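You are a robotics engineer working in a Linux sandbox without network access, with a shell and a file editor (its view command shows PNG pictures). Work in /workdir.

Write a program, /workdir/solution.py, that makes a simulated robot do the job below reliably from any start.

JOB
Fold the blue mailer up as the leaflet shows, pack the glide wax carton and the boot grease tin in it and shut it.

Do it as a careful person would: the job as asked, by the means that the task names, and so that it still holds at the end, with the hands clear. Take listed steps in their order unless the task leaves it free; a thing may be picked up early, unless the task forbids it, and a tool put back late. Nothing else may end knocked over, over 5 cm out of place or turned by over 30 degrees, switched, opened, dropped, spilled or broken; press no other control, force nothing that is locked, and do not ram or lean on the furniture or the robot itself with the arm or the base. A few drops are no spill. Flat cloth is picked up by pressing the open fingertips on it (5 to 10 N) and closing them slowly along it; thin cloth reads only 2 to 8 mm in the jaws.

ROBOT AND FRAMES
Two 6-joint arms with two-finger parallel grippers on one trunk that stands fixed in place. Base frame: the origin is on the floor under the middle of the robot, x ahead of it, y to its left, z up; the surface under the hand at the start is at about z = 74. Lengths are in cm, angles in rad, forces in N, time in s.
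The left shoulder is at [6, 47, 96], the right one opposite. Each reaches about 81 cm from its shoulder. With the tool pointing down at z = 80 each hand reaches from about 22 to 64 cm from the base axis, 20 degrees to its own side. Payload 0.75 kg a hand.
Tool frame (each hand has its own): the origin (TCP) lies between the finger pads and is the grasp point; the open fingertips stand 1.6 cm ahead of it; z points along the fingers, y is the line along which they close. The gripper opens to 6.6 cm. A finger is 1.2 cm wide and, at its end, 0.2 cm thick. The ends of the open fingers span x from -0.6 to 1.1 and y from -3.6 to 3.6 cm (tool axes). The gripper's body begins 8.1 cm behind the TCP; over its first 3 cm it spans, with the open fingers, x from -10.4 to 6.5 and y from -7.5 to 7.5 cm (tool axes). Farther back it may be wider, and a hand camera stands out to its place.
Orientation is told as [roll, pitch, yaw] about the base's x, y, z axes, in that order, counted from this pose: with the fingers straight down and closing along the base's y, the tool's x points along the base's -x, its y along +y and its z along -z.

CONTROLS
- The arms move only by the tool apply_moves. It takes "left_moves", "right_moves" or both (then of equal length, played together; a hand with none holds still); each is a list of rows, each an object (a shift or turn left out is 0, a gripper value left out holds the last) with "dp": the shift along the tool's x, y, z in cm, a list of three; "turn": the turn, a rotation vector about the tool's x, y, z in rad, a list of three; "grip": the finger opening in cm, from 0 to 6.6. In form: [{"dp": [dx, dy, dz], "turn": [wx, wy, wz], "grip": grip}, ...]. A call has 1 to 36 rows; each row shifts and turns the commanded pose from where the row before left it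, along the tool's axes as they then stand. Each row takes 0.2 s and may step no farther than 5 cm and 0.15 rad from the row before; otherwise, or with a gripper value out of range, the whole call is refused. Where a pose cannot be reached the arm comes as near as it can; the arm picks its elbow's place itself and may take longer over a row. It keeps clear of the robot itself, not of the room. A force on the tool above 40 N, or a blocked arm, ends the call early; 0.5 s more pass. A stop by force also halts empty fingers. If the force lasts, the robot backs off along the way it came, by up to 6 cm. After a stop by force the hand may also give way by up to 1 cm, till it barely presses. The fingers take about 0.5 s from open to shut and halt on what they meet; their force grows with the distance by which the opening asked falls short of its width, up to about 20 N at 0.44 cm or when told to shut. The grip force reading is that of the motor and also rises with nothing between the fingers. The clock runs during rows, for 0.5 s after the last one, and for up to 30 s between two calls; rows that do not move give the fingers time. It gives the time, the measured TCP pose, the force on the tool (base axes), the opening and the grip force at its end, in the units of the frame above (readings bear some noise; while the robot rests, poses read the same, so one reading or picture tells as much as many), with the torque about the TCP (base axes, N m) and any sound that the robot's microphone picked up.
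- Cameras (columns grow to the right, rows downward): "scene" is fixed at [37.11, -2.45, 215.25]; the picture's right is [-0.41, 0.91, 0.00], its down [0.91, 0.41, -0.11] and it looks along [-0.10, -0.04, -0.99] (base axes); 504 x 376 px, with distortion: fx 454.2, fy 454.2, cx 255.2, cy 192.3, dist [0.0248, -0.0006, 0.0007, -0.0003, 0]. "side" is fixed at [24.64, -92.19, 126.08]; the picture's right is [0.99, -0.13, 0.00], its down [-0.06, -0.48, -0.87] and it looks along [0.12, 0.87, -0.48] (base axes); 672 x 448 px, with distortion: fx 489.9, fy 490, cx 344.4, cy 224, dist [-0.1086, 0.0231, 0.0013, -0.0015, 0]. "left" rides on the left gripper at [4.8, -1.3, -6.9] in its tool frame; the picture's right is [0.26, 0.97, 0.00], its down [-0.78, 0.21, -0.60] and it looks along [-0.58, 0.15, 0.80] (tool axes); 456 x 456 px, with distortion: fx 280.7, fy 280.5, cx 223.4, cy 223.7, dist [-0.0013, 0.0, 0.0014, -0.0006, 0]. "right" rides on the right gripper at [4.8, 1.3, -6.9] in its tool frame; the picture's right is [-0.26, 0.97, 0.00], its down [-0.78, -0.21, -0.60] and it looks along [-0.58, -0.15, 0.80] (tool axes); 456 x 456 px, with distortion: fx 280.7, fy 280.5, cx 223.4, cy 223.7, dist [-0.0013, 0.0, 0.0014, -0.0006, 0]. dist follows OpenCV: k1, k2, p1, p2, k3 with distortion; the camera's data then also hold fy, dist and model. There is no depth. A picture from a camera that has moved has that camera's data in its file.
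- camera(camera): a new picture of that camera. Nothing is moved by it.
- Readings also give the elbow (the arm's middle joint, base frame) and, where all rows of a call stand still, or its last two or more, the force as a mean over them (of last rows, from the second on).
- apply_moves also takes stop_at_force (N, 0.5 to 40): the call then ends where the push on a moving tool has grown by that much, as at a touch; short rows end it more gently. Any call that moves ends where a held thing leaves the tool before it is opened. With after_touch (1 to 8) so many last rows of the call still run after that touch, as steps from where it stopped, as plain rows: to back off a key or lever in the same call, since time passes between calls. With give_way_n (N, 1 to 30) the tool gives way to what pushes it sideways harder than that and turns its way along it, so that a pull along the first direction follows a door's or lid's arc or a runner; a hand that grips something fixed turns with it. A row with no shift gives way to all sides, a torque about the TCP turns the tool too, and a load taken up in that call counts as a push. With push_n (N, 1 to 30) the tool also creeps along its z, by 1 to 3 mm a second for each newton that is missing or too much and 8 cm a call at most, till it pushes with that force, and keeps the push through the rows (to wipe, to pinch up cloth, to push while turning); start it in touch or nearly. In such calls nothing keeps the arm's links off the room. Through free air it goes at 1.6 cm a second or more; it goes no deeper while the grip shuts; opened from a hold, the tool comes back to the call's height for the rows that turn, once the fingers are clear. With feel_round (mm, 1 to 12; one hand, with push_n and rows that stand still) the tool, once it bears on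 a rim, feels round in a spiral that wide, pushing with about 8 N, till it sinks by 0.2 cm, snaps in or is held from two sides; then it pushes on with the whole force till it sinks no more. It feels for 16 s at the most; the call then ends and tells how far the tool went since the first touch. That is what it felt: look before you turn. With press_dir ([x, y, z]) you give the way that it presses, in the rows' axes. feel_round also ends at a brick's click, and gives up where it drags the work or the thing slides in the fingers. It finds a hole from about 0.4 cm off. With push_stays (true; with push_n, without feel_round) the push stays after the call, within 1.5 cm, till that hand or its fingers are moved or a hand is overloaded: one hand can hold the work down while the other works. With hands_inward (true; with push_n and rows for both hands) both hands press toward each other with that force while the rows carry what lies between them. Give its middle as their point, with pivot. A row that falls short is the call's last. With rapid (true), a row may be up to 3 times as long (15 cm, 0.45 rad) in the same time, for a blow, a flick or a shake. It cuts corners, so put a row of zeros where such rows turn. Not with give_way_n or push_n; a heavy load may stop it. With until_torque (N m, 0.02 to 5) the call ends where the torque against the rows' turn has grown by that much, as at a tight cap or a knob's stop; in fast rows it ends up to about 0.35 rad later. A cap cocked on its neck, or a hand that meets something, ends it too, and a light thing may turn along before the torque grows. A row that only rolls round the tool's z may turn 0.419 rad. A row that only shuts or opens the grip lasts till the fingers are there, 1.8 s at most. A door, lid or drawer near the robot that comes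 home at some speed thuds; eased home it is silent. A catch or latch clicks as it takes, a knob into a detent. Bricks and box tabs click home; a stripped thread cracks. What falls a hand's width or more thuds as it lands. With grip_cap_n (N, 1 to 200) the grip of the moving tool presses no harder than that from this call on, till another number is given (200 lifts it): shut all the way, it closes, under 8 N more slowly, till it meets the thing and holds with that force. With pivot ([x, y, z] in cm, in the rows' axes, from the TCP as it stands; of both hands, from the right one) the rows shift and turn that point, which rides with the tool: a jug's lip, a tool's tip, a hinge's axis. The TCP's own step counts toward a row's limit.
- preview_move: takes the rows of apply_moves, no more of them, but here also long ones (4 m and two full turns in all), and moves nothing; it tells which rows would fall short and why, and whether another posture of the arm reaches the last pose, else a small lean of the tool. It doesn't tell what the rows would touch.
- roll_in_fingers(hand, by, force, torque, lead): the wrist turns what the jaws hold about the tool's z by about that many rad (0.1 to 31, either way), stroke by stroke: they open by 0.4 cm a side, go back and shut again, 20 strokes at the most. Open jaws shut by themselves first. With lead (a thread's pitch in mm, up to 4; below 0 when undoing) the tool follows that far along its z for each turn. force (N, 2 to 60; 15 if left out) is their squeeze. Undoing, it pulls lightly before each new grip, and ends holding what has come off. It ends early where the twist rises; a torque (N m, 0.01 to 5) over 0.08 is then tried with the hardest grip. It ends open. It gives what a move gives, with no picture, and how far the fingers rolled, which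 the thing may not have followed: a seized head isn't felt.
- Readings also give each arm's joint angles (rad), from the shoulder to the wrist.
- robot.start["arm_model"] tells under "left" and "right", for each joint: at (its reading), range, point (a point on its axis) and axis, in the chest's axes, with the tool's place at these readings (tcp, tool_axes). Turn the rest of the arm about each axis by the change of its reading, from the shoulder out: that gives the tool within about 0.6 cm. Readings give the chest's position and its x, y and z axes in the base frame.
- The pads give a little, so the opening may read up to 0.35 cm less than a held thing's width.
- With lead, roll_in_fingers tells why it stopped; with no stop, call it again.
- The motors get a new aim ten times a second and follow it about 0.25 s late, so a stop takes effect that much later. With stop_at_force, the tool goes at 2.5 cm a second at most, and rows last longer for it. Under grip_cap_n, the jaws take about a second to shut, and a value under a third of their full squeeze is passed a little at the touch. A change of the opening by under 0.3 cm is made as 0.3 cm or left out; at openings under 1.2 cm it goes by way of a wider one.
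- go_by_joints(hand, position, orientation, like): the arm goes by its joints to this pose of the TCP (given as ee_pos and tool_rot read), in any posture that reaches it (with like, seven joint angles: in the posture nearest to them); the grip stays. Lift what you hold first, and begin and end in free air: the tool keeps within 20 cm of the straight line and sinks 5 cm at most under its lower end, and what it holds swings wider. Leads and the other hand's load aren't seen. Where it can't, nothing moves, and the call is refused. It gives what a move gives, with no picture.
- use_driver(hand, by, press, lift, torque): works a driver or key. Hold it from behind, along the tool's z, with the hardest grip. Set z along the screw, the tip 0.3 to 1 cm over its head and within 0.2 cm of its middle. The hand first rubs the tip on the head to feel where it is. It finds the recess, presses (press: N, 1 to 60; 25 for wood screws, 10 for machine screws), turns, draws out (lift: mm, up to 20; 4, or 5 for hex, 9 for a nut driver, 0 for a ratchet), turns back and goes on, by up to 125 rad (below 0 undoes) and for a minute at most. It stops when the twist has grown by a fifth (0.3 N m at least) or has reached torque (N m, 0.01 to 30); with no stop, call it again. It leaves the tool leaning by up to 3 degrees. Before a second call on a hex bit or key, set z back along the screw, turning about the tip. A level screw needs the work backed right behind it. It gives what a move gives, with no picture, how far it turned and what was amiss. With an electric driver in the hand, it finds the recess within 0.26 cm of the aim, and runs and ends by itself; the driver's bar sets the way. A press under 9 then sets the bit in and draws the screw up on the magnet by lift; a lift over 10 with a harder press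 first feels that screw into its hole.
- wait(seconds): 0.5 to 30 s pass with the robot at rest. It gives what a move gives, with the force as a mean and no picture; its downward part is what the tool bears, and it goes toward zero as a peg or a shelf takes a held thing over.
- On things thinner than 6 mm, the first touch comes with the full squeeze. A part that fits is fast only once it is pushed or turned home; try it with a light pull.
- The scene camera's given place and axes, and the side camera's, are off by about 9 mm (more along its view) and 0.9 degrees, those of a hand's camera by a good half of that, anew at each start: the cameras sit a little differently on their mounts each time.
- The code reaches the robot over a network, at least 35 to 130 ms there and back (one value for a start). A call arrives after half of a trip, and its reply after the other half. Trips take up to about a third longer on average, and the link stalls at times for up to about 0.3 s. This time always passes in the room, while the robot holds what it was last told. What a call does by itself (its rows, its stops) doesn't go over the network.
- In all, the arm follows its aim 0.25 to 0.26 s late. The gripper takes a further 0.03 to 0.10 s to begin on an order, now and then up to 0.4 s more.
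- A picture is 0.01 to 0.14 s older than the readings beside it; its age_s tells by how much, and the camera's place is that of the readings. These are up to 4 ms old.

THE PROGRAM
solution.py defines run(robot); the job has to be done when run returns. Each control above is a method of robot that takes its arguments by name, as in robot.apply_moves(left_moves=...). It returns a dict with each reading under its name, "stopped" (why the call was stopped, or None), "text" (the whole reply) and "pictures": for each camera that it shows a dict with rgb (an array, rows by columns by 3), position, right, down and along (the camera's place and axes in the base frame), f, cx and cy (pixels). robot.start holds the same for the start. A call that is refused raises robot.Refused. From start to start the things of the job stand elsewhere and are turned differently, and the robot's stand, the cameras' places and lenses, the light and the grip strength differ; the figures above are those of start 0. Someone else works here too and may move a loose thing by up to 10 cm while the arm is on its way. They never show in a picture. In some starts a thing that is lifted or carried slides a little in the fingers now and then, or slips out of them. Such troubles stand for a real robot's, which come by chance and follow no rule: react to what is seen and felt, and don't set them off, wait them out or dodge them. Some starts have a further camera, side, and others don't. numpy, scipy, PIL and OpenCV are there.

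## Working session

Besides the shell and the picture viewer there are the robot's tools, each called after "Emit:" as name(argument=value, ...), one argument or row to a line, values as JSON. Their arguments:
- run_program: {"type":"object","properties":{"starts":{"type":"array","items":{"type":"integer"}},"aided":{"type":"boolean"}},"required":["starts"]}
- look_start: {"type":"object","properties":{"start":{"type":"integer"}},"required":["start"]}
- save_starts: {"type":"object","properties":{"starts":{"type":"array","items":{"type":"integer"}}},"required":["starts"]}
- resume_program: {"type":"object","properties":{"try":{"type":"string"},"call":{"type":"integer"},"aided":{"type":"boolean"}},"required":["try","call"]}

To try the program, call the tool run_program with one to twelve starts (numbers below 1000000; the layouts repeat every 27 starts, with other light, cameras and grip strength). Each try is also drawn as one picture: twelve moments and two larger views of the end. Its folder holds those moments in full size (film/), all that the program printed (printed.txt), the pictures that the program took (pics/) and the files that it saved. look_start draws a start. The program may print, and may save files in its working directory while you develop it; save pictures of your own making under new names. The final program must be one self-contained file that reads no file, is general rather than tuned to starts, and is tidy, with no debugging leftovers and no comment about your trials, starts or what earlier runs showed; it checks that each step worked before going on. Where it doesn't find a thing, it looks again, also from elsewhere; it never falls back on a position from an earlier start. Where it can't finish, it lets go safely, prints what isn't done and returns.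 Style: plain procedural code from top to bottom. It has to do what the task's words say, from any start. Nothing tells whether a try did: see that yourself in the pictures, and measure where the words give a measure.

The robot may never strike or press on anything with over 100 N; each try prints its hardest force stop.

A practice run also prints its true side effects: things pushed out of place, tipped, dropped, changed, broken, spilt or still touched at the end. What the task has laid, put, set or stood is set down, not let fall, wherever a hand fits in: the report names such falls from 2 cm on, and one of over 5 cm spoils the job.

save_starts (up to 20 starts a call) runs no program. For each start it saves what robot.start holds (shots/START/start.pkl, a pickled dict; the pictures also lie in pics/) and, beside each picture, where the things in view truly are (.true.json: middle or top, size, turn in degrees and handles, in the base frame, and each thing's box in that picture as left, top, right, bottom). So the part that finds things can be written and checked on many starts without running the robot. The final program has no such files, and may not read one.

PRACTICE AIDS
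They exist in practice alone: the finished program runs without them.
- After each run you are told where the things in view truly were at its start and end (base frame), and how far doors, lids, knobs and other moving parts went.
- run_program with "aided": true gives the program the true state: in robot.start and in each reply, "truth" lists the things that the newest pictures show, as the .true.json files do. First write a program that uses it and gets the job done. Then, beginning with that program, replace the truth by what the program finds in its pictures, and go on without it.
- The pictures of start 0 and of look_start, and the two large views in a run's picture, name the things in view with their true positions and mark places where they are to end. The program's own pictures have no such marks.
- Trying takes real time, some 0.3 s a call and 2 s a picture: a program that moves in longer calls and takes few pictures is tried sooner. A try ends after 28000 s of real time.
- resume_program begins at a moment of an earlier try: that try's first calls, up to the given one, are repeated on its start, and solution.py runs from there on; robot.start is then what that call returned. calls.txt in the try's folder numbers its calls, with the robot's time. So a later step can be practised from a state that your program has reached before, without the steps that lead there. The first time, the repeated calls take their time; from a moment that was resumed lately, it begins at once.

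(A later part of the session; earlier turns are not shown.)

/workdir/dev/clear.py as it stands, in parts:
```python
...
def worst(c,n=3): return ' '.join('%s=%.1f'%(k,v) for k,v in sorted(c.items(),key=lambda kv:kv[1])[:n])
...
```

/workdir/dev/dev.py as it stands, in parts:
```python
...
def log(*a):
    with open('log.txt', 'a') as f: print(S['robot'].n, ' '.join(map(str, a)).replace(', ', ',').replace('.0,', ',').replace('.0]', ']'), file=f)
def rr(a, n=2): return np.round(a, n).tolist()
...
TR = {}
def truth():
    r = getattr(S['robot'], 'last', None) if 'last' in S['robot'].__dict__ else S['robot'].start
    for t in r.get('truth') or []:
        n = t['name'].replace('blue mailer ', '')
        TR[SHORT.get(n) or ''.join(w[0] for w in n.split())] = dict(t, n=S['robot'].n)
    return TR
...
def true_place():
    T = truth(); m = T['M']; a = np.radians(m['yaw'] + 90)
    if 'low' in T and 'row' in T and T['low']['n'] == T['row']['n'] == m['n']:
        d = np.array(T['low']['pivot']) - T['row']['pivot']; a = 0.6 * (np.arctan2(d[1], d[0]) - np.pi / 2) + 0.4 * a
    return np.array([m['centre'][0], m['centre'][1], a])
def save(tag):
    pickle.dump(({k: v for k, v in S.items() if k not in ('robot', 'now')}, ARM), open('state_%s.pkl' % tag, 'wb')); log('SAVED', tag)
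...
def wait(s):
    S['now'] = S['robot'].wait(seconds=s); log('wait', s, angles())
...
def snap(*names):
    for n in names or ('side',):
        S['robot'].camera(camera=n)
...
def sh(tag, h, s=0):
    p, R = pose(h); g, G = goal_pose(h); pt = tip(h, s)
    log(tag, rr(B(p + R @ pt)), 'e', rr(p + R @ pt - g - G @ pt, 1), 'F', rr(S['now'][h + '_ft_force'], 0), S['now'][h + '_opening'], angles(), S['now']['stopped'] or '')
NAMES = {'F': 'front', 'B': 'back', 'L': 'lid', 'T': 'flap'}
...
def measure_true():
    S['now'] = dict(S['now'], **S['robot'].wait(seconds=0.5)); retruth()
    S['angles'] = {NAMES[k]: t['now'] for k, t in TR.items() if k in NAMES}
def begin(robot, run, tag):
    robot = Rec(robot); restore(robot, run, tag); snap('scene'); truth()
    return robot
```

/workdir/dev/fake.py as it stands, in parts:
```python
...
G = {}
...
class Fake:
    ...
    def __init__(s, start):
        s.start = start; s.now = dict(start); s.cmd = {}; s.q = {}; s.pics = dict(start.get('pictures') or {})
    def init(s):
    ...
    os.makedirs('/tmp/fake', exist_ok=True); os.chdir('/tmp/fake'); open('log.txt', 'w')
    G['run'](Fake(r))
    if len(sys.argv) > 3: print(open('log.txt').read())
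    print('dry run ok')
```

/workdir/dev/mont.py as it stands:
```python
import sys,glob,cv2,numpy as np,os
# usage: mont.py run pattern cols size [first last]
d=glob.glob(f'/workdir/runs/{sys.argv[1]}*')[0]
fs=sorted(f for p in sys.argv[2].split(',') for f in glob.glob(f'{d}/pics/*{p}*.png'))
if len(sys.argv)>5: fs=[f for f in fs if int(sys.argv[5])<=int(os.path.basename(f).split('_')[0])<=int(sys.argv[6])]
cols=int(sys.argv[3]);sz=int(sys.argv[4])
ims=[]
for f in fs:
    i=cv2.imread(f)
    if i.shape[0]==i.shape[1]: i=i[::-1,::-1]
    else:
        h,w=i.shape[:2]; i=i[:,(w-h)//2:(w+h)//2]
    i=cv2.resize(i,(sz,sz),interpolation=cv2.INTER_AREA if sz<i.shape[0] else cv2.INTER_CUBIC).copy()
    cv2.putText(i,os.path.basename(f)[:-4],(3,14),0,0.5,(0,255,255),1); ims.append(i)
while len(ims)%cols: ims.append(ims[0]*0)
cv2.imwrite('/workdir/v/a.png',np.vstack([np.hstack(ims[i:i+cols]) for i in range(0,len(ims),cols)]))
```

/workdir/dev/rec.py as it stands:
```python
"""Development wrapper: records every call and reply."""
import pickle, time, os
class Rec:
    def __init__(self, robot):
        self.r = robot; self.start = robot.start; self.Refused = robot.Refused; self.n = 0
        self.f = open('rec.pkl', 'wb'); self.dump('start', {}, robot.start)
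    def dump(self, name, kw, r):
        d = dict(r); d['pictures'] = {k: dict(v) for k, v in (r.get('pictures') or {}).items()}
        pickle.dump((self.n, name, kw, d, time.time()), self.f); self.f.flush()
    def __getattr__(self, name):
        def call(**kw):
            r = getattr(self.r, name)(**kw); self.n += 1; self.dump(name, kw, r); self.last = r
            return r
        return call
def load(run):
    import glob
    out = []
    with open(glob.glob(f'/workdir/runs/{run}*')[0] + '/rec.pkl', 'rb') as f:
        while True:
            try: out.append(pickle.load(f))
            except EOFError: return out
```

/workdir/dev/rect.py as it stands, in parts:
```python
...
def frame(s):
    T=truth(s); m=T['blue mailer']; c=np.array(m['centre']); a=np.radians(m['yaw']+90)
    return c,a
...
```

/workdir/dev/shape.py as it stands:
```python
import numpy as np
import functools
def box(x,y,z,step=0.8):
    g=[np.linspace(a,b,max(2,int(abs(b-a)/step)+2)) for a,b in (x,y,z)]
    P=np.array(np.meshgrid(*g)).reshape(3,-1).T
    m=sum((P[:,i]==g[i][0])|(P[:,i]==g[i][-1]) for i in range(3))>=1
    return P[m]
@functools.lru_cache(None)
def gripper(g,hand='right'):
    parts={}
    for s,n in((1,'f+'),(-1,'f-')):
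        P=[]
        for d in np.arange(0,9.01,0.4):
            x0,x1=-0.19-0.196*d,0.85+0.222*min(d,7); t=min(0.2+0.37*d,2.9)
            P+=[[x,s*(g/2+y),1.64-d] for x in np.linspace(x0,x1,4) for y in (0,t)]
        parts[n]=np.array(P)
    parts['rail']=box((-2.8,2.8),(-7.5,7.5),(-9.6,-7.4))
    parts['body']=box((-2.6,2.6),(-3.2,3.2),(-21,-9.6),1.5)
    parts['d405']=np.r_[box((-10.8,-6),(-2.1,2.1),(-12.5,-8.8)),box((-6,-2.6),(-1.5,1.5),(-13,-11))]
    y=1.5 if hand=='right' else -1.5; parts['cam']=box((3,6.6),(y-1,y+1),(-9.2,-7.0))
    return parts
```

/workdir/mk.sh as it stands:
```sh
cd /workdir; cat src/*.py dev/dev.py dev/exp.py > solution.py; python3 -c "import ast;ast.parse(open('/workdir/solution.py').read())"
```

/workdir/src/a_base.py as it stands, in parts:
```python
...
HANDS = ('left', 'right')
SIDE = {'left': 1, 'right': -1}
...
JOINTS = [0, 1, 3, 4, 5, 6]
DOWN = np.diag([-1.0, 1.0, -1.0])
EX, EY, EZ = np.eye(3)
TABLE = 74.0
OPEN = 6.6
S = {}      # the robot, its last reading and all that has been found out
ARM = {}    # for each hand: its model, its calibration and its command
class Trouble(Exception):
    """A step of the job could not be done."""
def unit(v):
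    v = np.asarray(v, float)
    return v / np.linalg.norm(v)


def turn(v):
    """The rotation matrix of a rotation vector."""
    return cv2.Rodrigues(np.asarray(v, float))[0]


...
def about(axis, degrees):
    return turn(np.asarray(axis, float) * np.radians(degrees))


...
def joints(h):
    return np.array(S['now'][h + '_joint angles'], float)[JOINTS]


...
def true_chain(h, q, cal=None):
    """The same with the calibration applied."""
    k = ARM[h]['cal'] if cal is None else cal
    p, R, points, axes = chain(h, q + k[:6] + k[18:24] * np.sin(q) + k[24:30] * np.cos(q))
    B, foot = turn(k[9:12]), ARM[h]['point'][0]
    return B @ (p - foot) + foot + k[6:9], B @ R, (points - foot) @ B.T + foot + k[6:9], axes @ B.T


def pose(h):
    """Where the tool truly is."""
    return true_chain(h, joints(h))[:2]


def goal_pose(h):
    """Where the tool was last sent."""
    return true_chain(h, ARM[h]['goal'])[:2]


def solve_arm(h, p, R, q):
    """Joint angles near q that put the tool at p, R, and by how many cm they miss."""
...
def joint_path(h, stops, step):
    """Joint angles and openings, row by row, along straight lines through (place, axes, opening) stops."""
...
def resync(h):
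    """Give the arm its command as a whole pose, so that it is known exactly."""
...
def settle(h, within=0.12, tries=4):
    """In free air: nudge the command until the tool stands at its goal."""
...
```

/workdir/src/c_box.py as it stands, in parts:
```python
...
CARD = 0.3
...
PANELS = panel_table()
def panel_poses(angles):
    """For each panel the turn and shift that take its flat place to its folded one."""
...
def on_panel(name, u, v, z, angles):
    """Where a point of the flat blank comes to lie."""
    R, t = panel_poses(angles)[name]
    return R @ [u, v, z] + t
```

```bash
cd /workdir; cat dev/kfit2.py; python3 dev/kfit2.py 2>&1 | tail -20; cat runs/026_start13/log.txt | cut -c1-150 | tail -32
```

```text
import sys; sys.path.insert(0,'/workdir/dev')
for f in ('a_base','b_cal','c_box'): exec(open('/workdir/src/%s.py'%f).read())
import pickle
from rec import load
s,a=pickle.load(open('/workdir/runs/010_start13/state_cal.pkl','rb')); ARM.update(a)
for h in HANDS: ARM[h]['cal']=ARM[h]['cal']*0
X={h:[] for h in HANDS}
for run in ('020',):
    cmd={}
    for n,name,kw,r,t in load(run):
        if name=='go_by_joints': cmd[kw['hand']]=(np.array(kw['position']),from_rpy(kw['orientation']))
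        if name=='apply_moves':
            for h in HANDS:
                if h+'_moves' in kw and h in cmd:
                    p,R=cmd[h]
                    for row in kw[h+'_moves']:
                        p=p+R@np.array(row.get('dp',[0,0,0])); R=R@turn(row.get('turn',[0,0,0]))
                    cmd[h]=p,R
                    q=np.array(r[h+'_joint angles'])[JOINTS]; qc,m=solve_arm(h,p,R,q)
                    at,A,pts,ax=chain(h,q)
                    tau=-(np.cross(ax,(at-pts)/100)@np.array(r[h+'_ft_force'])+ax@np.array(r[h+'_moment']))
                    X[h].append(np.r_[qc-q,tau]); print(n,h[0],np.round((qc-q)*1000),np.round(tau,2))
for h in HANDS:
    x=np.array(X[h])
    if len(x)>5: print(h,[np.round(np.polyfit(x[:,j],x[:,6+j],1),2) for j in range(6)])
11 r [  5. -10.  -2.   6. -13.  -8.] [-0.48  0.5  -1.82  0.26 -1.48  0.06]
12 r [  7.  -7.  -2.   6. -15. -10.] [ 0.04  2.18 -1.51  0.28 -1.76 -0.04]
13 r [  7.  -2.  -3.   3. -17. -16.] [ 0.24  4.51  0.02  0.04 -1.47 -0.15]
14 r [ 18.   3. -13.   4.  -9.  -2.] [ 0.64  2.18 -4.02  0.63 -2.93 -0.17]
15 r [ 27.  -4. -10.   7. -12.   3.] [ 1.89  3.1  -1.39  0.79 -1.58  0.09]
16 r [ 36. -40. -15.  12.   4.  10.] [ 2.9  -3.44 -2.14  0.93  0.22 -0.08]
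17 r [ -0. -38.  -8.   2.  -4.  -1.] [ 0.7  -2.76 -0.65  0.25  0.48 -0.04]
18 r [  2. -36. -17.   1.   6.   2.] [ 0.43 -2.92 -1.02  0.23  0.46 -0.06]
19 r [  4. -32.  -7.  -2.  -3.   6.] [ 0.95 -1.69  1.57 -0.1   1.44 -0.07]
20 r [ 4. -7. -9.  3. -1. -0.] [-1.06  1.17 -1.68  0.52 -1.5   0.05]
21 r [ 3. -7. -8.  7. -4. -3.] [-0.98  0.96 -1.58  0.55 -1.48  0.08]
22 r [  2.  -5. -10.   7.   0.  -9.] [-0.72  0.67 -1.75  0.35 -1.27 -0.09]
23 r [ -2.  -2. -17.   7.   9.  -2.] [-1.3   1.38 -1.43  0.36 -1.45  0.01]
25 r [ -4.  -5. -15.   1.   8.  -5.] [-1.41  0.86 -1.92  0.45 -1.55 -0.09]
26 r [ -1.  -2. -21.  -1.   8.   1.] [-1.85  0.65 -1.99  0.56 -1.9  -0.08]
28 r [  2.  -2. -18.   1.   9.   3.] [-2.3   0.18 -2.37  0.7  -2.28 -0.03]
29 r [  1. -37.  -6.  -0.   5.   3.] [ 2.22 -2.29  1.62 -0.36  3.17 -0.02]
30 r [  2. -37.  -9.  -2.  -1.   2.] [ 2.47 -2.07  2.04 -0.5   2.9  -0.04]
33 r [  2. -36.   1.  -1.  -3.   3.] [ 1.85 -1.3   2.16 -0.38  1.92 -0.05]
right [array([81.81, -0.31]), array([116.51,   1.96]), array([162.74,   0.67]), array([57.76,  0.07]), array([36.31, -0.38]), array([ 0.31, -0.03])]
10 hold [2.74,0.83,0.46] e [0.9,-1.1,1.6] F [9,-10,10] 0.0 M[36.8,0.2],-1  
19 ease [8.44,-14.03,0.09] e [-0.2,0.8,0.1] F [14,1,-6] 6.6 M[36.7,0.4],-1  
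20 up [7.78,-13.18,2.88] e [-0.2,-0.1,-0] F [4,-9,-1] 6.6 M[36.7,0.5],-1 rbe=33 
22 off [7.87,-16.08,2.47] e [-0.1,-0.5,-0.4] F [12,9,-6] 6.6 M[36.6,0.5],-1 rbe=15 
23 SAVED ear
29 scoop [10.95,-8.87,0.73] e [0.7,-0.5,-0.2] F [-9,-4,4] 0.0 M[37.5,0.9],9 rbe=50 
31 w50 [9.41,-8.87,2.92] e [0.3,-0.5,-0.4] F [-9,-5,4] 0.0 M[37.5,0.9],9 B=1 rbe=66 
33 w80 [6.92,-8.72,3.85] e [-0.2,-0.3,-0.8] F [10,4,-8] 0.0 M[37.5,0.9],9 rbe=63 
37 rest [10.71,-16.55,4.15] e [0,-0.2,-0.4] F [10,4,-9] 0.0 M[37.9,0.9],13 rbe=25 
41 SAVED back1
45 hold [-2.5,0.86,0.44] e [0.6,-1.1,1.5] F [5,-8,9] 0.0 M[37.9,0.9],13 rbe=25 
53 ease [-8.21,-14,0.13] e [-0.6,0.7,0.1] F [3,-4,-4] 6.6 M[37.7,1.1],12 rbe=25 
54 up [-8.68,-12.89,2.93] e [-0.3,0.1,-0] F [4,-7,-2] 6.6 M[37.6,1.2],11 rbe=25 rfe=32 
56 off [-8.55,-15.71,2.88] e [-0.1,-0.2,-0.1] F [8,6,-5] 6.6 M[37.6,1.2],11 rbe=25 rfe=14 
62 scoop [-7.74,-11.22,0.56] e [3,-2.3,-0.4] F [0,-20,10] 0.0 M[38.9,2.9],5 rbe=25 rfe=17 
64 w50 [-8.91,-8.54,3.12] e [0.2,-0.1,-0.2] F [-1,-1,-8] 0.0 M[38.9,2.9],5 F=2 rbe=25 rfe=60 
66 w85 [-6.51,-8.35,4.78] e [0.2,0.1,0.1] F [-6,-4,5] 0.0 M[38.9,2.9],5 F=2 rbe=25 rfe=74 
68 rest [-9.62,-8.58,2.19] e [0.1,-0.2,-0.2] F [1,0,4] 0.0 M[38.9,2.9],5 rbe=25 rfe=54 
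68 SAVED front1
75 hold [2.68,2.65,0.44] e [0.9,-1.2,1.6] F [7,-8,10] 0.0 M[38.9,3.3],3 rbe=25 rfe=47 
78 w110 [-4.33,-7.21,4.71] e [0.3,0,-0] F [-6,-6,4] 0.0 M[38.9,3.3],3 rbe=25 rfe=54 
79 w142 [-2.22,-5.83,3.46] e [0,0.2,0.1] F [-6,-5,4] 0.0 M[38.9,3.3],3 rbe=25 rfe=54 
81 held [-1.96,-5.92,3.25] e [0.3,0.1,-0.2] F [-2,-1,3] 0.0 M[38.9,3.4],3 rbe=25 rfe=54 
83 rest [-8.34,-17.34,7.45] e [0.1,0.1,-0] F [5,4,-7] 0.0 M[38.9,3.4],3 rbe=25 rfe=54 
86 SAVED front2
```

```bash
cd /workdir; cp -r src /tmp/src_old; cat > src/e_moves.py <<'E'
# ---------------------------------------------------------------- moves about the mailer

TIP = np.array([0.33, 0, 1.64])


def blank_axes():
    return turn([0, 0, S['place'][2]])


def to_world(point):
    return np.array([*S['place'][:2], TABLE]) + blank_axes() @ np.asarray(point, float)


def to_blank(point):
    return blank_axes().T @ (point - to_world([0, 0, 0]))


def spot(name, u, v, z, **changed):
    """Where a point of a panel lies, with the creases as last seen but for those named."""
    return on_panel(name, u, v, z, dict(S['angles'], **changed))


def stance(h, point, lean=0, tilt=0, roll=0, grip=0, finger=0, deep=0, swing=0):
    """The tool's place, axes and opening that put a fingertip at a point of the blank's frame.

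    The hand leans to its own side, tilts toward the front wall and is swung toward the lid. At roll 0
    the fingers close along v; finger is then 1 for the outer tip, -1 for the inner one, 0 for the
    point between them. deep lets the tip reach that far beyond the point.
    """
    s = SIDE[h]
    R = blank_axes() @ about(EZ, -s * swing) @ about(EY, -tilt) @ about(EX, -s * lean) @ DOWN @ about(EZ, s * roll)
    return to_world(point) - R @ (TIP + [0, s * finger * grip / 2, -deep]), R, grip


def backed(stop, by):
    """A stop drawn back along the fingers."""
    return stop[0] - by * stop[1][:, 2], stop[1], stop[2]


def moved(stop, by):
    return stop[0] + blank_axes() @ np.asarray(by, float), stop[1], stop[2]


def here(h):
    return (*goal_pose(h), ARM[h]['grip'])


def fingertip(h, finger=0):
    """Where a fingertip is, in the blank's frame."""
    p, R = pose(h)
    return to_blank(p + R @ (TIP + [0, SIDE[h] * finger * S['now'][h + '_opening'] / 2, 0]))


def go(h, *stops, step=2.5, **options):
    return play({h: joint_path(h, stops, step)}, **options)


def shift(h, by, **options):
    """Move the tool by a vector of the blank's frame."""
    return go(h, moved(here(h), by), **options)


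def set_grip(h, grip):
    play({h: [(ARM[h]['goal'], grip)]}, rest=2)
    return S['now'][h + '_opening']


def pause(seconds):
    S['now'] = S['robot'].wait(seconds=seconds)


def sweep(first, last, step=10):
    return np.linspace(first, last, 2 + int(abs(last - first) / step))


def travel(h, stop):
    """Go to a stop by the joints' shortest way; both ends lie in free air."""
    q0 = ARM[h]['goal']
    q1 = posture(h, stop[0], stop[1])
    n = 1 + int(np.max(np.abs(q1 - q0) / [0.06, 0.06, 0.07, 0.1, 0.1, 0.11]))
    return play({h: [(q0 + (q1 - q0) * i / n, stop[2]) for i in range(1, n + 1)]})


def posture(h, p, R):
    """Joint angles for a pose, with the wrist as little twisted as may be."""
    s, best = SIDE[h], None
    for twist in (0, 1.2, -1.2):
        for roll in (-2, 0, 2):
            q, miss = solve_arm(h, p, R, np.array([0.7, 0.4, 1.6, twist, 1.0, roll]))
            cost = 100 * miss + abs(q[3]) + 0.1 * abs(q[5]) + 3 * (q[4] < 0)
            if best is None or cost < best[0]:
                best = cost, q, miss
    if best[2] > 0.5:
        raise Trouble('the %s hand cannot reach %s' % (h, np.round(p, 1)))
    return best[1]


def stand_by(h, roll=0, grip=OPEN):
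    travel(h, (np.array([33, SIDE[h] * 33, TABLE + 20]), DOWN @ about(EZ, SIDE[h] * roll), grip))


def come(h, stop, back=7, step=1.2):
    """Go to a stop from behind, along the fingers."""
    near = backed(stop, back)
    travel(h, moved(near, [0, SIDE[h] * 2, max(0, TABLE + 13 - near[0][2])]))
    go(h, near)
    return go(h, stop, step=step)


def leave(h, back=7):
    """Take the pressure off a hand and draw it back along its fingers, and up."""
    ARM[h]['trim'][:] = 0
    go(h, (*pose(h), ARM[h]['grip']), step=0.6)
    near = backed(here(h), back)
    go(h, near, moved(near, [0, SIDE[h] * 2, max(0, TABLE + 13 - near[0][2])]), step=2)


def touch_down(h, finger=0):
    """Lower the hand from just above the table until it stops."""
    for _ in range(8):
        before = fingertip(h, finger)[2]
        by = np.clip(before - 0.55, 0.25, 0.8)
        shift(h, [0, 0, -by], step=0.25)
        if before - fingertip(h, finger)[2] < 0.4 * by and before < 0.9:
            return
    raise Trouble('the %s hand does not find the table' % h)


def pressed(h, stop, force):
    """A stop moved so that the soft arm presses down there with about this many N and does not skid."""
    outward = unit((stop[0] - ARM[h]['point'][0]) * [1, 1, 0])
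    return stop[0] - (EZ + 0.85 * outward) * force / 10, stop[1], stop[2]


def hold(h, u, d, force=18, lean=45, **how):
    """Pin the blank to the table with shut fingers, d cm to the hand's own side."""
    come(h, stance(h, [u, SIDE[h] * d, 1.2], lean, **how))
    touch_down(h)
    go(h, pressed(h, here(h), force - 2), step=0.5)


def swing_force(h, force):
    """Make the arm push inward about its first joint, the softest, with about this many N."""
    lever = np.linalg.norm((pose(h)[0] - ARM[h]['point'][0])[:2]) / 100
    ARM[h]['trim'][0] = force * lever / 82


def lift_edge(h, edge, inward, length, angle, force, **how):
    """Push an open fingertip against a flat panel's edge and drag the edge up by friction."""
    inward = np.array(inward, float)
    come(h, stance(h, edge - 0.6 * inward + EZ, grip=OPEN, **how), back=4)
    touch_down(h, how['finger'])
    swing_force(h, force)
    play({h: [(ARM[h]['goal'], OPEN)]})
    shift(h, [0, 0, pose(h)[0][2] - goal_pose(h)[0][2] - 0.05], step=0.04); sh('ease', h, SIDE[h] * how['finger'])
    ARM[h]['goal'][0] = joints(h)[0]
    go(h, *[moved(here(h), length * (inward * (1 - np.cos(a)) + EZ * np.sin(a))) for a in np.radians(sweep(4, angle, 4))], step=0.15); sh('up', h, SIDE[h] * how['finger'])
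    pause(3)
    swing_force(h, 0)
    shift(h, -2.5 * inward)
E
cat > src/f_steps.py <<'E'
# ---------------------------------------------------------------- walls and ears

def start_back_ear(h):
    s, name = SIDE[h], h + ' back ear'
    for force in (12, 14, 10, 16, 12):
        lift_edge(h, np.array([8.6, s * 14.2, 0]), [0, -s, 0], 5.2, 34, force, lean=5, finger=1)
        measure(); sh('lifted', h)
        if S['angles'][name] > 5:
            return
    raise Trouble('the ear does not lift')


def bend_back_ear(h, top, seconds):
    s, name, wall = SIDE[h], h + ' back ear', S['angles']['back']

    def at(a, w=3.8):
        return stance(h, spot(name, 8.5, s * (9 + w), 0, **{name: a}), np.interp(a, [50, 90], [48, 30]), wall / 2, grip=3, finger=1)
    first = max(S['angles'][name] - 14, 7 if wall < 20 else -14)
    come(h, at(first, 6.6), back=4)
    go(h, at(first), step=0.6); sh('under', h, s)
    go(h, *[at(a) for a in sweep(first, top)], step=0.6); sh('top', h, s)
    pause(seconds)
    go(h, *[at(a) for a in sweep(top, 60)], step=1)
    leave(h, 3)


def on_back_ear(h, wall, grip=0):
    """The hand on the upright back ear, as a handle for the back wall."""
    name = h + ' back ear'
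    point = spot(name, 9.4, SIDE[h] * 12.8, CARD / 2, back=wall, **{name: 90})
    return stance(h, point, 0, np.interp(wall, [0, 40, 72, 92], [-8, 0, 10, 27]), 180, grip, deep=1.5)


def take_back_ear(h):
    come(h, on_back_ear(h, S['angles']['back'], 4.5))
    settle(h)
    return set_grip(h, 0)


def slide_to(h, place):
    """Slide the blank over the table by the ear that the hand holds."""
    first, stops = S['place'], []
    p, R = goal_pose(h)
    p, R = to_blank(p), blank_axes().T @ R
    for part in np.linspace(0, 1, 6)[1:]:
        S['place'] = first + part * (np.array(place) - first)
        stops.append((to_world(p), blank_axes() @ R, 0))
    return go(h, *stops, step=1)
E
cat >> dev/dev.py <<'E'
def measure():
    measure_true()
    for n in PANELS: S['angles'].setdefault(n, 0.0)
    if 'tilt' in TR.get('M', {}): S['tilt'] = TR['M']['tilt']
from shape import gripper
from scipy.spatial import cKDTree
def _poly_dist(P, poly):
    a = np.array(poly, float); d = np.roll(a, -1, 0) - a
    rel = P[:, None, :2] - a; t = np.clip((rel * d).sum(-1) / (d * d).sum(-1), 0, 1)
    e = np.linalg.norm(rel - t[..., None] * d, axis=-1).min(1)
    cr = d[:, 0] * rel[..., 1] - d[:, 1] * rel[..., 0]; ins = (cr <= 1e-9).all(1) | (cr >= -1e-9).all(1)
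    z = P[:, 2] - 0.15; r = (np.hypot(np.where(ins, 0, e), z) - 0.15).min()
    if ins.any() and z[ins].max() > 0 > z[ins].min(): r = min(r, -min(z[ins].max(), -z[ins].min(), e[ins].max()) - 0.15)
    return r
def _cloud(h, q, g):
    p, R = true_chain(h, q)[:2]
    return {k: P @ R.T + p for k, P in gripper(round(float(g), 1), h).items()}
def gaps(qs, fingers=False):
    out = {}; poses = panel_poses(S.get('angles', {})); cl = {h: _cloud(h, *qs[h]) for h in HANDS}
    for h in HANDS:
        for k, P in cl[h].items():
            if k[0] == 'f' and not fingers: continue
            Q = (P - to_world([0, 0, 0])) @ blank_axes()
            for n, (A, t) in poses.items():
                if n != 'base': out[h[0] + k + '/' + n] = _poly_dist((Q - t) @ A, PANELS[n][3])
            out[h[0] + k + '/table'] = Q[:, 2].min()
            out[h[0] + k + '/plate'] = np.linalg.norm(np.maximum(0, np.c_[P[:, 0] - 16.5, 4.3 - Q[:, 2], Q[:, 2] - 9.3]), axis=1).min() - 1
    out['hands'] = cKDTree(np.vstack(list(cl['left'].values()))).query(np.vstack(list(cl['right'].values())))[0].min() - 0.3
    return out
_play = play
def play(paths, rest=0, **options):
    if 'place' in S and S.get('check', True):
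        n = max(len(p) for p in paths.values()); worst = {}
        for i in sorted(set(range(0, n, 3)) | {n - 1}):
            qs = {h: paths[h][min(i, len(paths[h]) - 1)] if h in paths else (joints(h), ARM[h]['grip']) for h in HANDS}
            for k, v in gaps(qs).items():
                if (k == 'hands' or any(k[0] == h[0] for h in paths)) and v < worst.get(k, 0.7): worst[k] = v
        if worst: log('  near', ' '.join('%s=%.1f' % kv for kv in sorted(worst.items(), key=lambda kv: kv[1])[:3]))
        low = min(q[4] for p in paths.values() for q, g in p)
        if low < 0.25: log('  wrist', rr(low))
    ok = _play(paths, rest, **options)
    extra = [l[-90:] for l in S['now']['text'].split('\n') if 'reach' in l or 'sound' in l or 'heard' in l or 'click' in l]
    if not ok or extra: log('  STOP' if not ok else '  note', S['now']['stopped'], extra)
    return ok
E
cat > dev/exp.py <<'E'
def run(robot):
    begin(robot, '010', 'cal')
    S['gauge'] = S['place'] - true_place(); S['gauge'][2] = 0
    for h in HANDS: resync(h)
    for h in HANDS: stand_by(h)
    measure()
    h, o = 'right', 'left'
    hold(o, 4, 3, 20); sh('hold', o)
    start_back_ear(h)
    bend_back_ear(h, 145, 20); measure(); sh('ear', h); save('ear')
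    leave(o)
    log('pinch', take_back_ear(h)); sh('pinched', h); snap()
    slide_to(h, [29, 0, 0]); measure(); sh('slid', h)
    hold(o, -3.5, 0, 20, lean=48); sh('hold', o); measure()
    for a in (24, 48, 72):
        go(h, *[on_back_ear(h, b) for b in sweep(a - 20, a)], step=0.5); sh('wall', h)
    snap(); pause(20)
    go(h, *[on_back_ear(h, b) for b in sweep(72, 39)], step=0.7); sh('down', h)
    leave(o); measure(); sh('free', h)
    slide_to(h, [36.5, 0, 0]); measure(); sh('slid', h)
    set_grip(h, 4); leave(h); measure(); sh('end', h); save('back'); snap()
E
sed -i "s/s.now = dict(start); s.cmd/s.now = dict(start); s.cmd/" dev/fake.py; ./mk.sh; python3 - <<'E'
import re
s=open('/workdir/dev/fake.py').read()
print('ok')
E
time python3 dev/fake.py 010 34 v 2>&1 | tail -40
```

```text
ok
11 hold [-2.04,0.65,0.15] e [-0,0,2.7] F [4,-2,-1] 0 M[36.8,0.3],-1  
14 root [9.83,-9.6,0.5] e [0,-0,0] F [2,2,-6] 6.6 M[36.8,0.3],-1  
15 12 [10.18,-9.2,0.87] e [-0,-0,0] F [2,2,-6] 6.6 M[36.8,0.3],-1  
16 top [7.97,-7.6,4.13] e [-0,0,0] F [2,2,-6] 6.6 M[36.8,0.3],-1  
19 rest [10.21,-15.5,0.58] e [-0,0,-0] F [2,2,-6] 6.6 M[36.8,0.3],-1  
19 SAVED back0
20 in [10.31,-7,0.72] e [-0,0,-0] F [2,2,-6] 0 M[36.8,0.3],-1  
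22 w25 [10.99,-6.99,2.02] e [0,0,0] F [2,2,-6] 0 M[36.8,0.3],-1  
23 w37 [10.48,-6.99,3.08] e [0,0,-0] F [2,2,-6] 0 M[36.8,0.3],-1  
24 w49 [9.77,-6.99,4.02] e [0,-0,-0] F [2,2,-6] 0 M[36.8,0.3],-1  
25 w61 [8.87,-6.99,4.78] e [0,0,-0] F [2,2,-6] 0 M[36.8,0.3],-1  
26 w73 [7.84,-6.99,5.34] e [-0,0,-0] F [2,2,-6] 0 M[36.8,0.3],-1  
28 w85 [6.71,-6.99,5.68] e [0,0,-0] F [2,2,-6] 0 M[36.8,0.3],-1  
29 w97 [5.54,-6.99,5.78] e [-0,-0,0] F [2,2,-6] 0 M[36.8,0.3],-1  
30 w109 [4.37,-6.98,5.62] e [0,-0,-0] F [2,2,-6] 0 M[36.8,0.3],-1  
32 w121 [3.26,-6.98,5.23] e [-0,-0,-0] F [2,2,-6] 0 M[36.8,0.3],-1  
33 w133 [2.26,-6.98,4.62] e [0,0,0] F [2,2,-6] 0 M[36.8,0.3],-1  
34 w145 [1.4,-6.99,3.81] e [-0,0,-0] F [2,2,-6] 0 M[36.8,0.3],-1  
34 holder [-2.25,0.84,0.15] e [-0,0,2.7] F [4,-2,-1] 0 M[36.8,0.3],-1  
36 rest [10.8,-6.99,2.47] e [0,-0,-0] F [2,2,-6] 0 M[36.8,0.3],-1  

dry run okbash: ./mk.sh: Permission denied

real	0m0.880s
user	0m0.763s
sys	0m0.153s
```

```bash
cd /workdir; chmod +x mk.sh; python3 - <<'E'
s=open('dev/dev.py').read()
s=s.replace("def measure():\n    measure_true()\n","FAKE = bool(os.environ.get('FAKE'))\ndef assume(**k):\n    if FAKE: S['angles'].update({NAMES[n]: v for n, v in k.items()})\ndef measure():\n    if not FAKE or 'angles' not in S: measure_true()\n")
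open('dev/dev.py','w').write(s)
s=open('dev/fake.py').read()
s=s.replace("G = {}\n","G = {}; os.environ['FAKE'] = '1'\n").replace("    G['run'](Fake(r))\n    if len(sys.argv) > 3: print(open('log.txt').read())\n","    try: G['run'](Fake(r))\n    finally: print(''.join(l for l in open('log.txt') if len(sys.argv) > 3 or 'near' in l or 'wrist' in l or 'SAVED' in l or '==' in l))\n")
open('dev/fake.py','w').write(s)
s=open('dev/exp.py').read()
s=s.replace("    start_back_ear(h)\n","    assume(rbe=15); start_back_ear(h)\n").replace("145, 20); measure()","145, 20); assume(rbe=90); measure()").replace("    leave(o); measure(); sh('free'","    assume(B=39); leave(o); measure(); sh('free'").replace("        go(h, *[on_back_ear(h, b) for b in sweep(a - 20","        assume(B=a); go(h, *[on_back_ear(h, b) for b in sweep(a - 20")
open('dev/exp.py','w').write(s)
E
./mk.sh; time python3 dev/fake.py 010 34 2>&1 | tail -40
```

```text
12   near lrail/left outer=0.6
13   near lrail/table=-0.9 lrail/left inner=-0.7 lrail/left outer=-0.7
35 SAVED ear
35   near lrail/left top=-0.4 lrail/table=-0.4 lrail/left inner=-0.2
47   near lrail/left outer=0.5 lrail/left front ear=0.5
48   near lrail/left outer=0.2 lrail/left front ear=0.2 lrail/table=0.5
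49   near lrail/left outer=-0.0 lrail/left front ear=-0.0 lrail/table=0.3
50   near lrail/left outer=-1.8 lrail/table=-1.5 lrail/left front ear=-0.7
53   near rcam/right wing=-1.0
56   near rcam/right wing=-1.7
57   near lrail/left outer=-1.3 lrail/table=-1.0 lrail/left front ear=-0.7
63 SAVED back

dry run ok
real	0m3.815s
user	0m3.869s
sys	0m0.096s
```

```bash
cd /workdir; python3 - <<'E'
s=open('dev/dev.py').read()
s=s.replace("    p, R = true_chain(h, q)[:2]\n    return {k: P @ R.T","    p, R = true_chain(h, q)[:2]\n    p = p + EZ * max(0, 74.15 - min((p + R @ [0.3, k * g / 2, 1.64])[2] for k in (-1, 1)))\n    return {k: P @ R.T")
open('dev/dev.py','w').write(s)
E
sed -i 's/lean=45, \*\*how/lean=43, **how/' src/e_moves.py; sed -i 's/\[-8, 0, 10, 27\]/[-8, 0, 14, 29]/' src/f_steps.py; sed -i 's/, lean=48)/, lean=46)/' dev/exp.py; ./mk.sh; python3 dev/fake.py 010 34 2>&1 | tail
```

```text
35 SAVED ear
53   near rcam/right wing=-0.8
56   near rcam/right wing=-1.6
63 SAVED back

dry run ok
```

Emit:
resume_program(
  try="runs/010_start13",
  call=34,
  aided=true,
)

```text
start 13: the program crashed; ended at 154 s after 55 calls; force stops 0; side effects: coach mailer is still touched; picture: runs/029_start13/film.png
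truly, at the start (base frame, cm): blue mailer middle [36.8, 0.3, 74.1], turned -91.0 degrees; glide wax carton middle [48.6, 25.7, 74.9], turned -35.0 degrees; blue mailer inside top [37.2, 0.2, 74.3], turned -91.0 degrees; boot grease tin middle [44.0, -35.3, 74.9], turned -97.0 degrees; blue mailer right wall top middle [36.5, -15.7, 74.1], turned to 0.0 degrees (shut 90.0, open 0.0); blue mailer right outer wall middle [36.6, -12.2, 74.1], turned to -0.0 degrees (shut 90.0, open 0.0); blue mailer right inner wall middle [36.5, -19.2, 74.1], turned to 0.0 degrees (shut 90.0, open 0.0); blue mailer right back ear middle [45.3, -11.4, 74.1], turned to 0.0 degrees (shut 90.0, open 0.0); blue mailer right front ear middle [27.9, -11.1, 74.1], turned to -0.0 degrees (shut 90.0, open 0.0); blue mailer left outer wall middle [37.0, 12.7, 74.1], turned to -0.0 degrees (shut 90.0, open 0.0); blue mailer left front ear middle [28.3, 11.9, 74.1], turned to -0.0 degrees (shut 90.0, open 0.0); blue mailer right lid wing middle [54.1, -10.6, 74.1], turned to 0.0 degrees (shut 90.0, open 0.0); blue mailer left wall top middle [37.1, 16.2, 74.1], turned to 0.0 degrees (shut 90.0, open 0.0); blue mailer back wall middle [45.6, 0.1, 74.1], turned to -0.0 degrees (shut 90.0, open 0.0); blue mailer left inner wall middle [37.2, 19.7, 74.1], turned to 0.0 degrees (shut 90.0, open 0.0); blue mailer front wall middle [28.0, 0.4, 74.1], turned to 0.0 degrees (shut 90.0, open 0.0)
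truly, at the end (base frame, cm): blue mailer middle [35.0, 7.5, 74.1], turned -92.0 degrees; glide wax carton middle [48.6, 25.7, 74.9], turned -35.0 degrees; blue mailer inside top [35.4, 7.5, 74.3], turned -92.0 degrees; boot grease tin middle [44.0, -35.3, 74.9], turned -97.0 degrees; blue mailer right wall top middle [34.6, -8.5, 74.2], turned to 0.3 degrees (shut 90.0, open 0.0); blue mailer front wall middle [26.3, 7.7, 74.2], turned to 0.5 degrees (shut 90.0, open 0.0); blue mailer right inner wall middle [34.5, -11.9, 74.3], turned to 0.4 degrees (shut 90.0, open 0.0); blue mailer right outer wall middle [34.7, -5.0, 74.2], turned to 0.4 degrees (shut 90.0, open 0.0); blue mailer right back ear middle [43.4, -2.2, 76.6], turned to 79.8 degrees (shut 90.0, open 0.0); blue mailer left front ear middle [26.7, 19.2, 74.2], turned to 1.0 degrees (shut 90.0, open 0.0); blue mailer left outer wall middle [35.4, 20.0, 74.2], turned to 0.6 degrees (shut 90.0, open 0.0); blue mailer back wall middle [43.9, 7.2, 74.1], turned to -0.0 degrees (shut 90.0, open 0.0); blue mailer right front ear middle [26.0, -3.8, 74.2], turned to 0.9 degrees (shut 90.0, open 0.0); blue mailer right lid wing middle [52.2, -3.6, 74.2], turned to 0.1 degrees (shut 90.0, open 0.0); blue mailer left wall top middle [35.5, 23.5, 74.2], turned to 0.6 degrees (shut 90.0, open 0.0); blue mailer left back ear middle [44.0, 18.7, 74.2], turned to 0.3 degrees (shut 90.0, open 0.0)
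truly, parts that move: blue mailer right wall top turns from 90 (shut) to 0 (open) degrees: 0 at the start, 0 to 0.3 on the way, 0.3 at the end; blue mailer right outer wall turns from 90 (shut) to 0 (open) degrees: -0 at the start, -0 to 0.4 on the way, 0.4 at the end; blue mailer right inner wall turns from 90 (shut) to 0 (open) degrees: 0 at the start, 0 to 0.4 on the way, 0.4 at the end; blue mailer right back ear turns from 90 (shut) to 0 (open) degrees: 0 at the start, 0 to 144.4 on the way, 79.8 at the end; blue mailer right front ear turns from 90 (shut) to 0 (open) degrees: -0 at the start, -0 to 0.9 on the way, 0.9 at the end; blue mailer left outer wall turns from 90 (shut) to 0 (open) degrees: -0 at the start, -0 to 0.6 on the way, 0.6 at the end; blue mailer left front ear turns from 90 (shut) to 0 (open) degrees: -0 at the start, -0 to 1 on the way, 1 at the end; blue mailer right lid wing turns from 90 (shut) to 0 (open) degrees: 0 at the start, 0 to 0.1 on the way, 0.1 at the end
Traceback (most recent call last):
  File "solution.py", line 780, in run
    assume(B=a); go(h, *[on_back_ear(h, b) for b in sweep(a - 20, a)], step=0.5); sh('wall', h)
                 ~~^^^^^^^^^^^^^^^^^^^^^^^^^^^^^^^^^^^^^^^^^^^^^^^^^^^^^^^^^^^^^
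  File "solution.py", line 490, in go
    return play({h: joint_path(h, stops, step)}, **options)
                    ~~~~~~~~~~^^^^^^^^^^^^^^^^
  File "solution.py", line 148, in joint_path
    raise Trouble('the %s hand cannot reach %s' % (h, np.round(p1, 1)) + str(np.round(q, 2)))
<run_path>.Trouble: the right hand cannot reach [43.3 -2.2 78.4][ 0.82  1.16  0.5   0.18  1.52 -2.25]
```

```bash
cd /workdir; cat runs/029_start13/log.txt; python3 dev/mont.py 029 side 2 450
```

```text
12 hold [4.25,2.99,0.41] e [1.2,-1.2,1.9] F [9,-10,12] 0.0 M[36.8,0.2],-1  
21 ease [8.22,-14.13,0.12] e [-0.4,0.7,0.2] F [8,-3,-3] 6.6 M[36.7,0.4],-1 rbe=1 
22 up [7.88,-13.47,2.65] e [-0,-0.4,-0.2] F [3,-10,-2] 6.6 M[36.6,0.5],-2 rbe=29 
25 lifted [8.24,-12.73,2.49] e [0,-0.3,-0.7] F [12,9,-6] 6.6 M[36.6,0.5],-2 rbe=12 
29 under [8.78,-12.89,0.64] e [0.2,-0.1,0.2] F [-5,-4,5] 3.0 M[36.6,0.5],-2 rbe=16 
30 top [8.96,-6.3,2.54] e [0.4,-0.3,0.1] F [-5,-6,4] 3.0 M[36.6,0.5],-2 rbe=141 
35 ear [8.34,-14.37,11.44] e [-0.2,-0.3,-0.4] F [9,6,-6] 3.0 M[36.6,0.5],-2 rbe=80 
35 SAVED ear
37   note None ['heard: thud']
45 pinch 0.0
45 pinched [9.33,-8.98,2.44] e [0.2,0,-0] F [-5,-3,1] 0.0 M[35,7.5],-2 rbe=80 
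48 slid [3.81,-16.2,2.17] e [-0,-0.2,-0.3] F [11,10,-6] 0.0 M[35,7.5],-2 rbe=80 
53   near lrail/left outer=0.7
54 hold [-3.29,-0.17,0.49] e [1,-1.5,2.1] F [3,-5,21] 0.0 M[35,7.5],-2 lfe=1 rbe=80 
```

View /workdir/runs/029_start13/film.png

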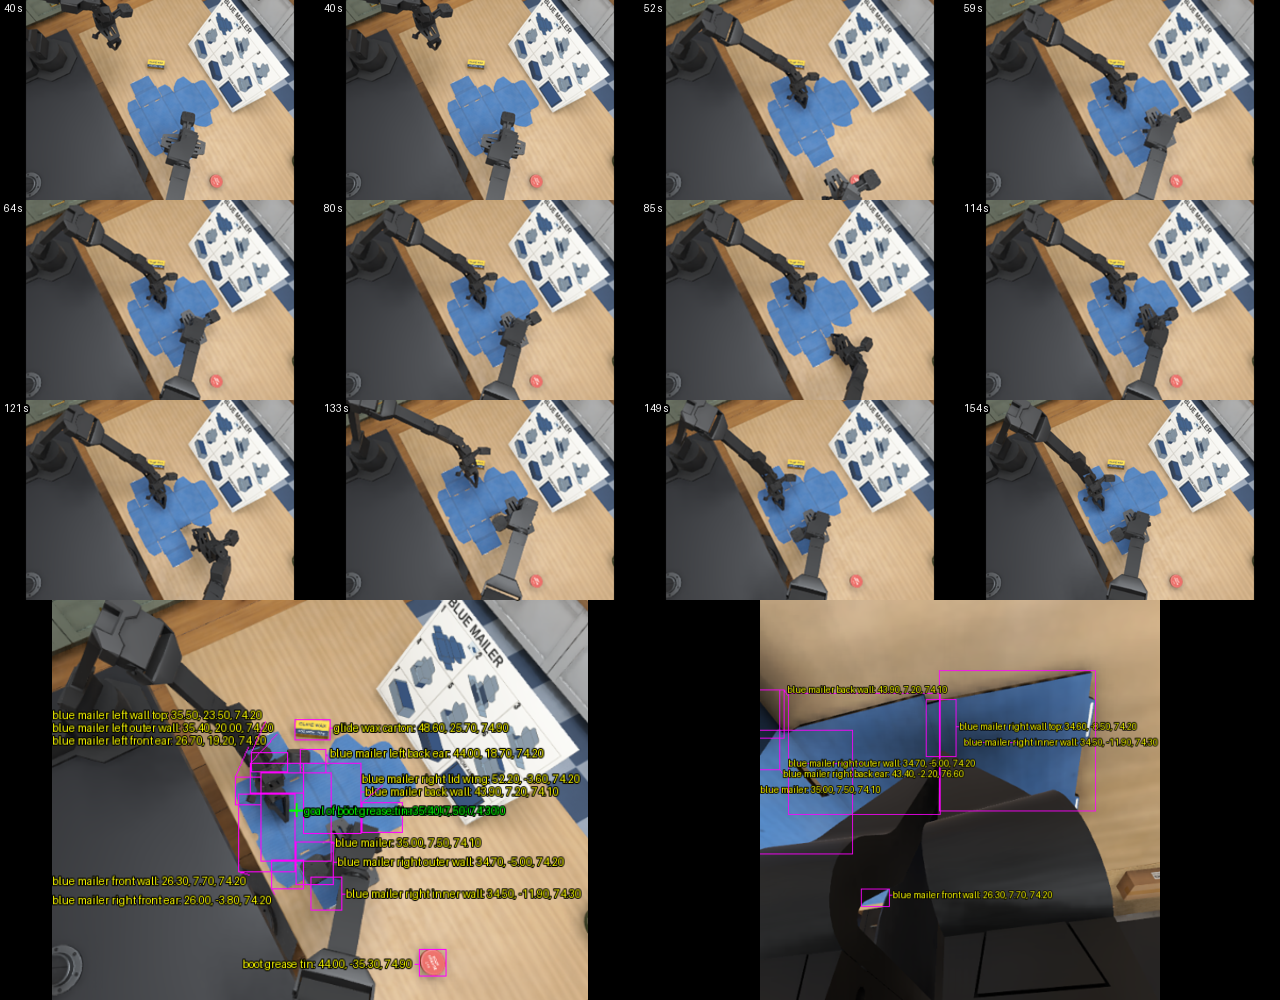

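```bash
cd /workdir; python3 - <<'E'
import sys; sys.path.insert(0,'dev')
from rec import load
import numpy as np
for n,name,kw,r,t in load('029'):
    if 34<=n<=40:
        T={x['name']:x for x in r.get('truth') or []}
        m=T.get('blue mailer',{})
        print(n,name,r['t'],len(kw.get('left_moves',[])),r['left_ee_pos'],r['left_ft_force'],r['left_opening'],m.get('centre'),m.get('tilt'),r['text'][-60:].replace('\n','|'))
E
ls runs/029_start13/film; sed -n 66,76p runs/029_start13/calls.txt | cut -c1-200
```

```text
34 apply_moves 120.2 0 [40.09, 4.05, 75.05] [0.0, -0.7, 18.5] 0.0 [36.6, 0.5, 74.1] 0 : [[1.0, 0.0, 0.0003], [0.0, 1.0, 0.0], [-0.0003, 0.0, 1.0]]
35 wait 121.2 0 [40.09, 4.05, 75.05] [-0.3, -0.8, 19.2] 0.0 [36.6, 0.5, 74.1] 0 : [[1.0, 0.0, 0.0003], [0.0, 1.0, 0.0], [-0.0003, 0.0, 1.0]]
36 apply_moves 122.7 4 [40.16, 4.0, 75.1] [-0.9, 0.0, -4.0] 0.0 [36.7, 0.5, 74.3] 1 st axes: [[1.0, 0.0, 0.0], [0.0, 1.0, 0.0], [0.0, 0.0, 1.0]]
37 apply_moves 124.9 8 [40.32, 11.08, 86.33] [6.8, -5.8, -5.9] 0.0 [35.0, 7.5, 74.2] 0 .0, 0.0, 0.0], [0.0, 1.0, 0.0], [0.0, 0.0, 1.0]]|heard: thud
38 apply_moves 132.7 0 [40.23, 11.17, 86.39] [4.1, -4.6, -4.3] 0.0 [35.0, 7.5, 74.2] 0 st axes: [[1.0, 0.0, 0.0], [0.0, 1.0, 0.0], [0.0, 0.0, 1.0]]
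39 apply_moves 133.8 0 [40.22, 11.17, 86.4] [3.9, -3.3, -4.5] 0.0 [35.0, 7.5, 74.2] 0 st axes: [[1.0, 0.0, 0.0], [0.0, 1.0, 0.0], [0.0, 0.0, 1.0]]
40 apply_moves 135.6 0 [40.22, 11.18, 86.43] [4.2, -2.9, -4.1] 0.0 [35.0, 7.5, 74.2] 0 st axes: [[1.0, 0.0, 0.0], [0.0, 1.0, 0.0], [0.0, 0.0, 1.0]]
00_40s.png
01_40s.png
02_52s.png
03_59s.png
04_64s.png
05_80s.png
06_85s.png
07_114s.png
08_121s.png
09_133s.png
10_149s.png
11_154s.png
66 117.7 s apply_moves
67 118.5 s apply_moves
68 120.2 s apply_moves
69 121.2 s wait
70 122.7 s apply_moves
71 124.9 s apply_moves
72 132.7 s apply_moves
73 133.8 s apply_moves
74 135.6 s apply_moves
75 136.4 s apply_moves
76 137.2 s apply_moves
```

```bash
cd /workdir; cat > dev/tips.py <<'E'
# usage: tips.py RUN hand first last [state run, tag]
import sys; sys.path.insert(0,'/workdir/dev')
for f in ('a_base','b_cal','c_box'): exec(open('/workdir/src/%s.py'%f).read())
import pickle
from rec import load
s,a=pickle.load(open('/workdir/runs/010_start13/state_cal.pkl','rb')); ARM.update(a)
h=sys.argv[2]; last=None
for n,name,kw,r,t in load(sys.argv[1]):
    if int(sys.argv[3])<=n<=int(sys.argv[4]) and h+'_joint angles' in r:
        p,R=true_chain(h,np.array(r[h+'_joint angles'])[JOINTS])[:2]; t=np.round(p+R@[0.33,0,1.64],2)
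        if last is None or np.abs(t-last).max()>0.015: print(n,r['t'],t,r[h+'_ft_force'])
        last=t
E
python3 dev/tips.py 029 left 8 37; python3 dev/tips.py 029 left 50 55; python3 dev/tips.py 028 left 4 33
```

```text
8 50.1 [40.78  7.48 80.04] [-6.7, 4.5, 3.3]
9 52.0 [40.82  2.75 75.18] [-6.0, 4.9, 5.0]
10 53.2 [40.82  2.72 74.51] [-7.1, 7.5, 6.4]
11 54.0 [40.97  2.6  74.49] [-6.7, 6.8, 9.8]
12 55.6 [40.87  2.79 74.41] [8.9, -9.9, 12.3]
13 58.7 [40.81  2.88 74.39] [5.2, -6.3, 15.6]
16 62.6 [40.82  2.87 74.41] [4.3, -6.1, 15.9]
20 65.8 [40.81  2.88 74.39] [4.5, -5.8, 16.0]
21 67.8 [40.77  2.95 74.43] [2.6, -1.9, 18.0]
22 74.0 [40.68  2.98 74.39] [2.1, -1.1, 18.5]
30 93.7 [40.71  2.96 74.5 ] [0.4, -1.1, 19.0]
31 114.3 [40.65  3.   74.44] [-0.3, -2.0, 18.5]
36 122.7 [40.77  2.91 74.55] [-0.9, 0.0, -4.0]
37 124.9 [40.69  9.94 85.89] [6.8, -5.8, -5.9]
50 147.1 [31.6  11.99 80.22] [-5.2, 4.6, 3.9]
51 149.0 [31.45  7.1  75.27] [-4.4, 5.4, 5.1]
52 150.2 [31.52  7.01 74.53] [-3.6, 5.2, 5.6]
53 151.0 [31.54  6.95 74.5 ] [-4.3, 5.2, 7.8]
54 152.7 [31.46  7.02 74.48] [2.6, -4.7, 21.3]
55 153.7 [31.44  7.01 74.44] [3.8, -6.1, 18.5]
4 79.5 [35.27 -0.7  75.08] [-3.5, 7.1, 4.9]
5 80.7 [35.29 -1.01 74.7 ] [-4.2, 6.0, 5.0]
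6 81.5 [35.33 -1.02 74.45] [-4.6, 5.0, 6.5]
7 82.2 [35.39 -1.16 74.52] [-4.7, 6.0, 6.7]
8 84.2 [35.23 -0.82 74.49] [6.6, -11.2, 14.0]
10 87.9 [35.18 -0.78 74.45] [5.7, -10.2, 14.0]
11 91.1 [35.25 -0.68 74.45] [5.2, -9.2, 14.4]
13 95.2 [35.23 -0.59 74.38] [2.9, -6.3, 16.3]
14 100.8 [35.21 -0.61 74.41] [2.9, -5.4, 15.9]
15 103.0 [35.21 -0.62 74.49] [2.0, -5.2, 16.4]
16 104.2 [35.23 -0.62 74.5 ] [2.4, -4.7, 16.8]
17 106.8 [35.16 -0.56 74.43] [0.5, 0.0, 19.9]
19 108.2 [35.26 -0.5  74.43] [0.6, -1.1, 19.5]
22 112.0 [35.24 -0.49 74.42] [0.7, -0.5, 18.9]
23 113.2 [35.26 -0.5  74.43] [0.4, -1.5, 19.3]
25 114.4 [35.29 -0.53 74.54] [0.3, -1.9, 18.3]
33 124.2 [35.24 -0.47 74.48] [0.4, -1.1, 18.7]
```

```bash
cd /workdir; cat > dev/exp.py <<'E'
def zz(tag, h):
    m = truth()['M']; log(tag, rr(fingertip(h)), 'F', rr(S['now'][h + '_ft_force'], 0), 'g', S['now'][h + '_opening'], S['now'][h + '_gripper_force'], m['centre'], m['tilt'], m['foot_top_z'])
def run(robot):
    begin(robot, '029', 'ear'); S['check'] = False
    h, o = 'right', 'left'
    stand_by(h)
    go(o, (*pose(o), 0), step=0.6); zz('unload', o)
    shift(o, [0, 0, 1.0], step=0.5); zz('up1', o); snap('left', 'side')
    set_grip(o, 1.5); zz('open', o); shift(o, [0, 0, 2.0], step=0.5); zz('up2', o)
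    for force, lean, roll, grip, finger in ((22, 43, 0, 0, 0), (22, 43, 0, 3, 1), (30, 43, 0, 3, 1), (22, 40, 90, 6, 0), (30, 40, 90, 6, 0), (22, 40, 90, 0, 0)):
        measure()
        come(o, stance(o, [0, 3, 1.2], lean, roll=roll, grip=grip, finger=finger), back=3); touch_down(o, finger); zz('== %s touch' % [force, lean, roll, grip], o)
        go(o, pressed(o, here(o), force - 2), step=0.5); pause(12); zz('pressed', o)
        go(o, (*pose(o), grip), step=0.6); shift(o, [0, 0, 1.3], step=0.5); zz('up', o)
        set_grip(o, 4); shift(o, [0, 0, 1.5], step=0.5)
E
./mk.sh; python3 dev/fake.py 029 35 2>&1 | tail -3
```

```text
80 == [22,40,90,0] touch [-0,3,0.13] F [-0,-1,19] g 0 23.3 [36.6,0.5,74.1] 0 [74,74.3]

dry run ok
```

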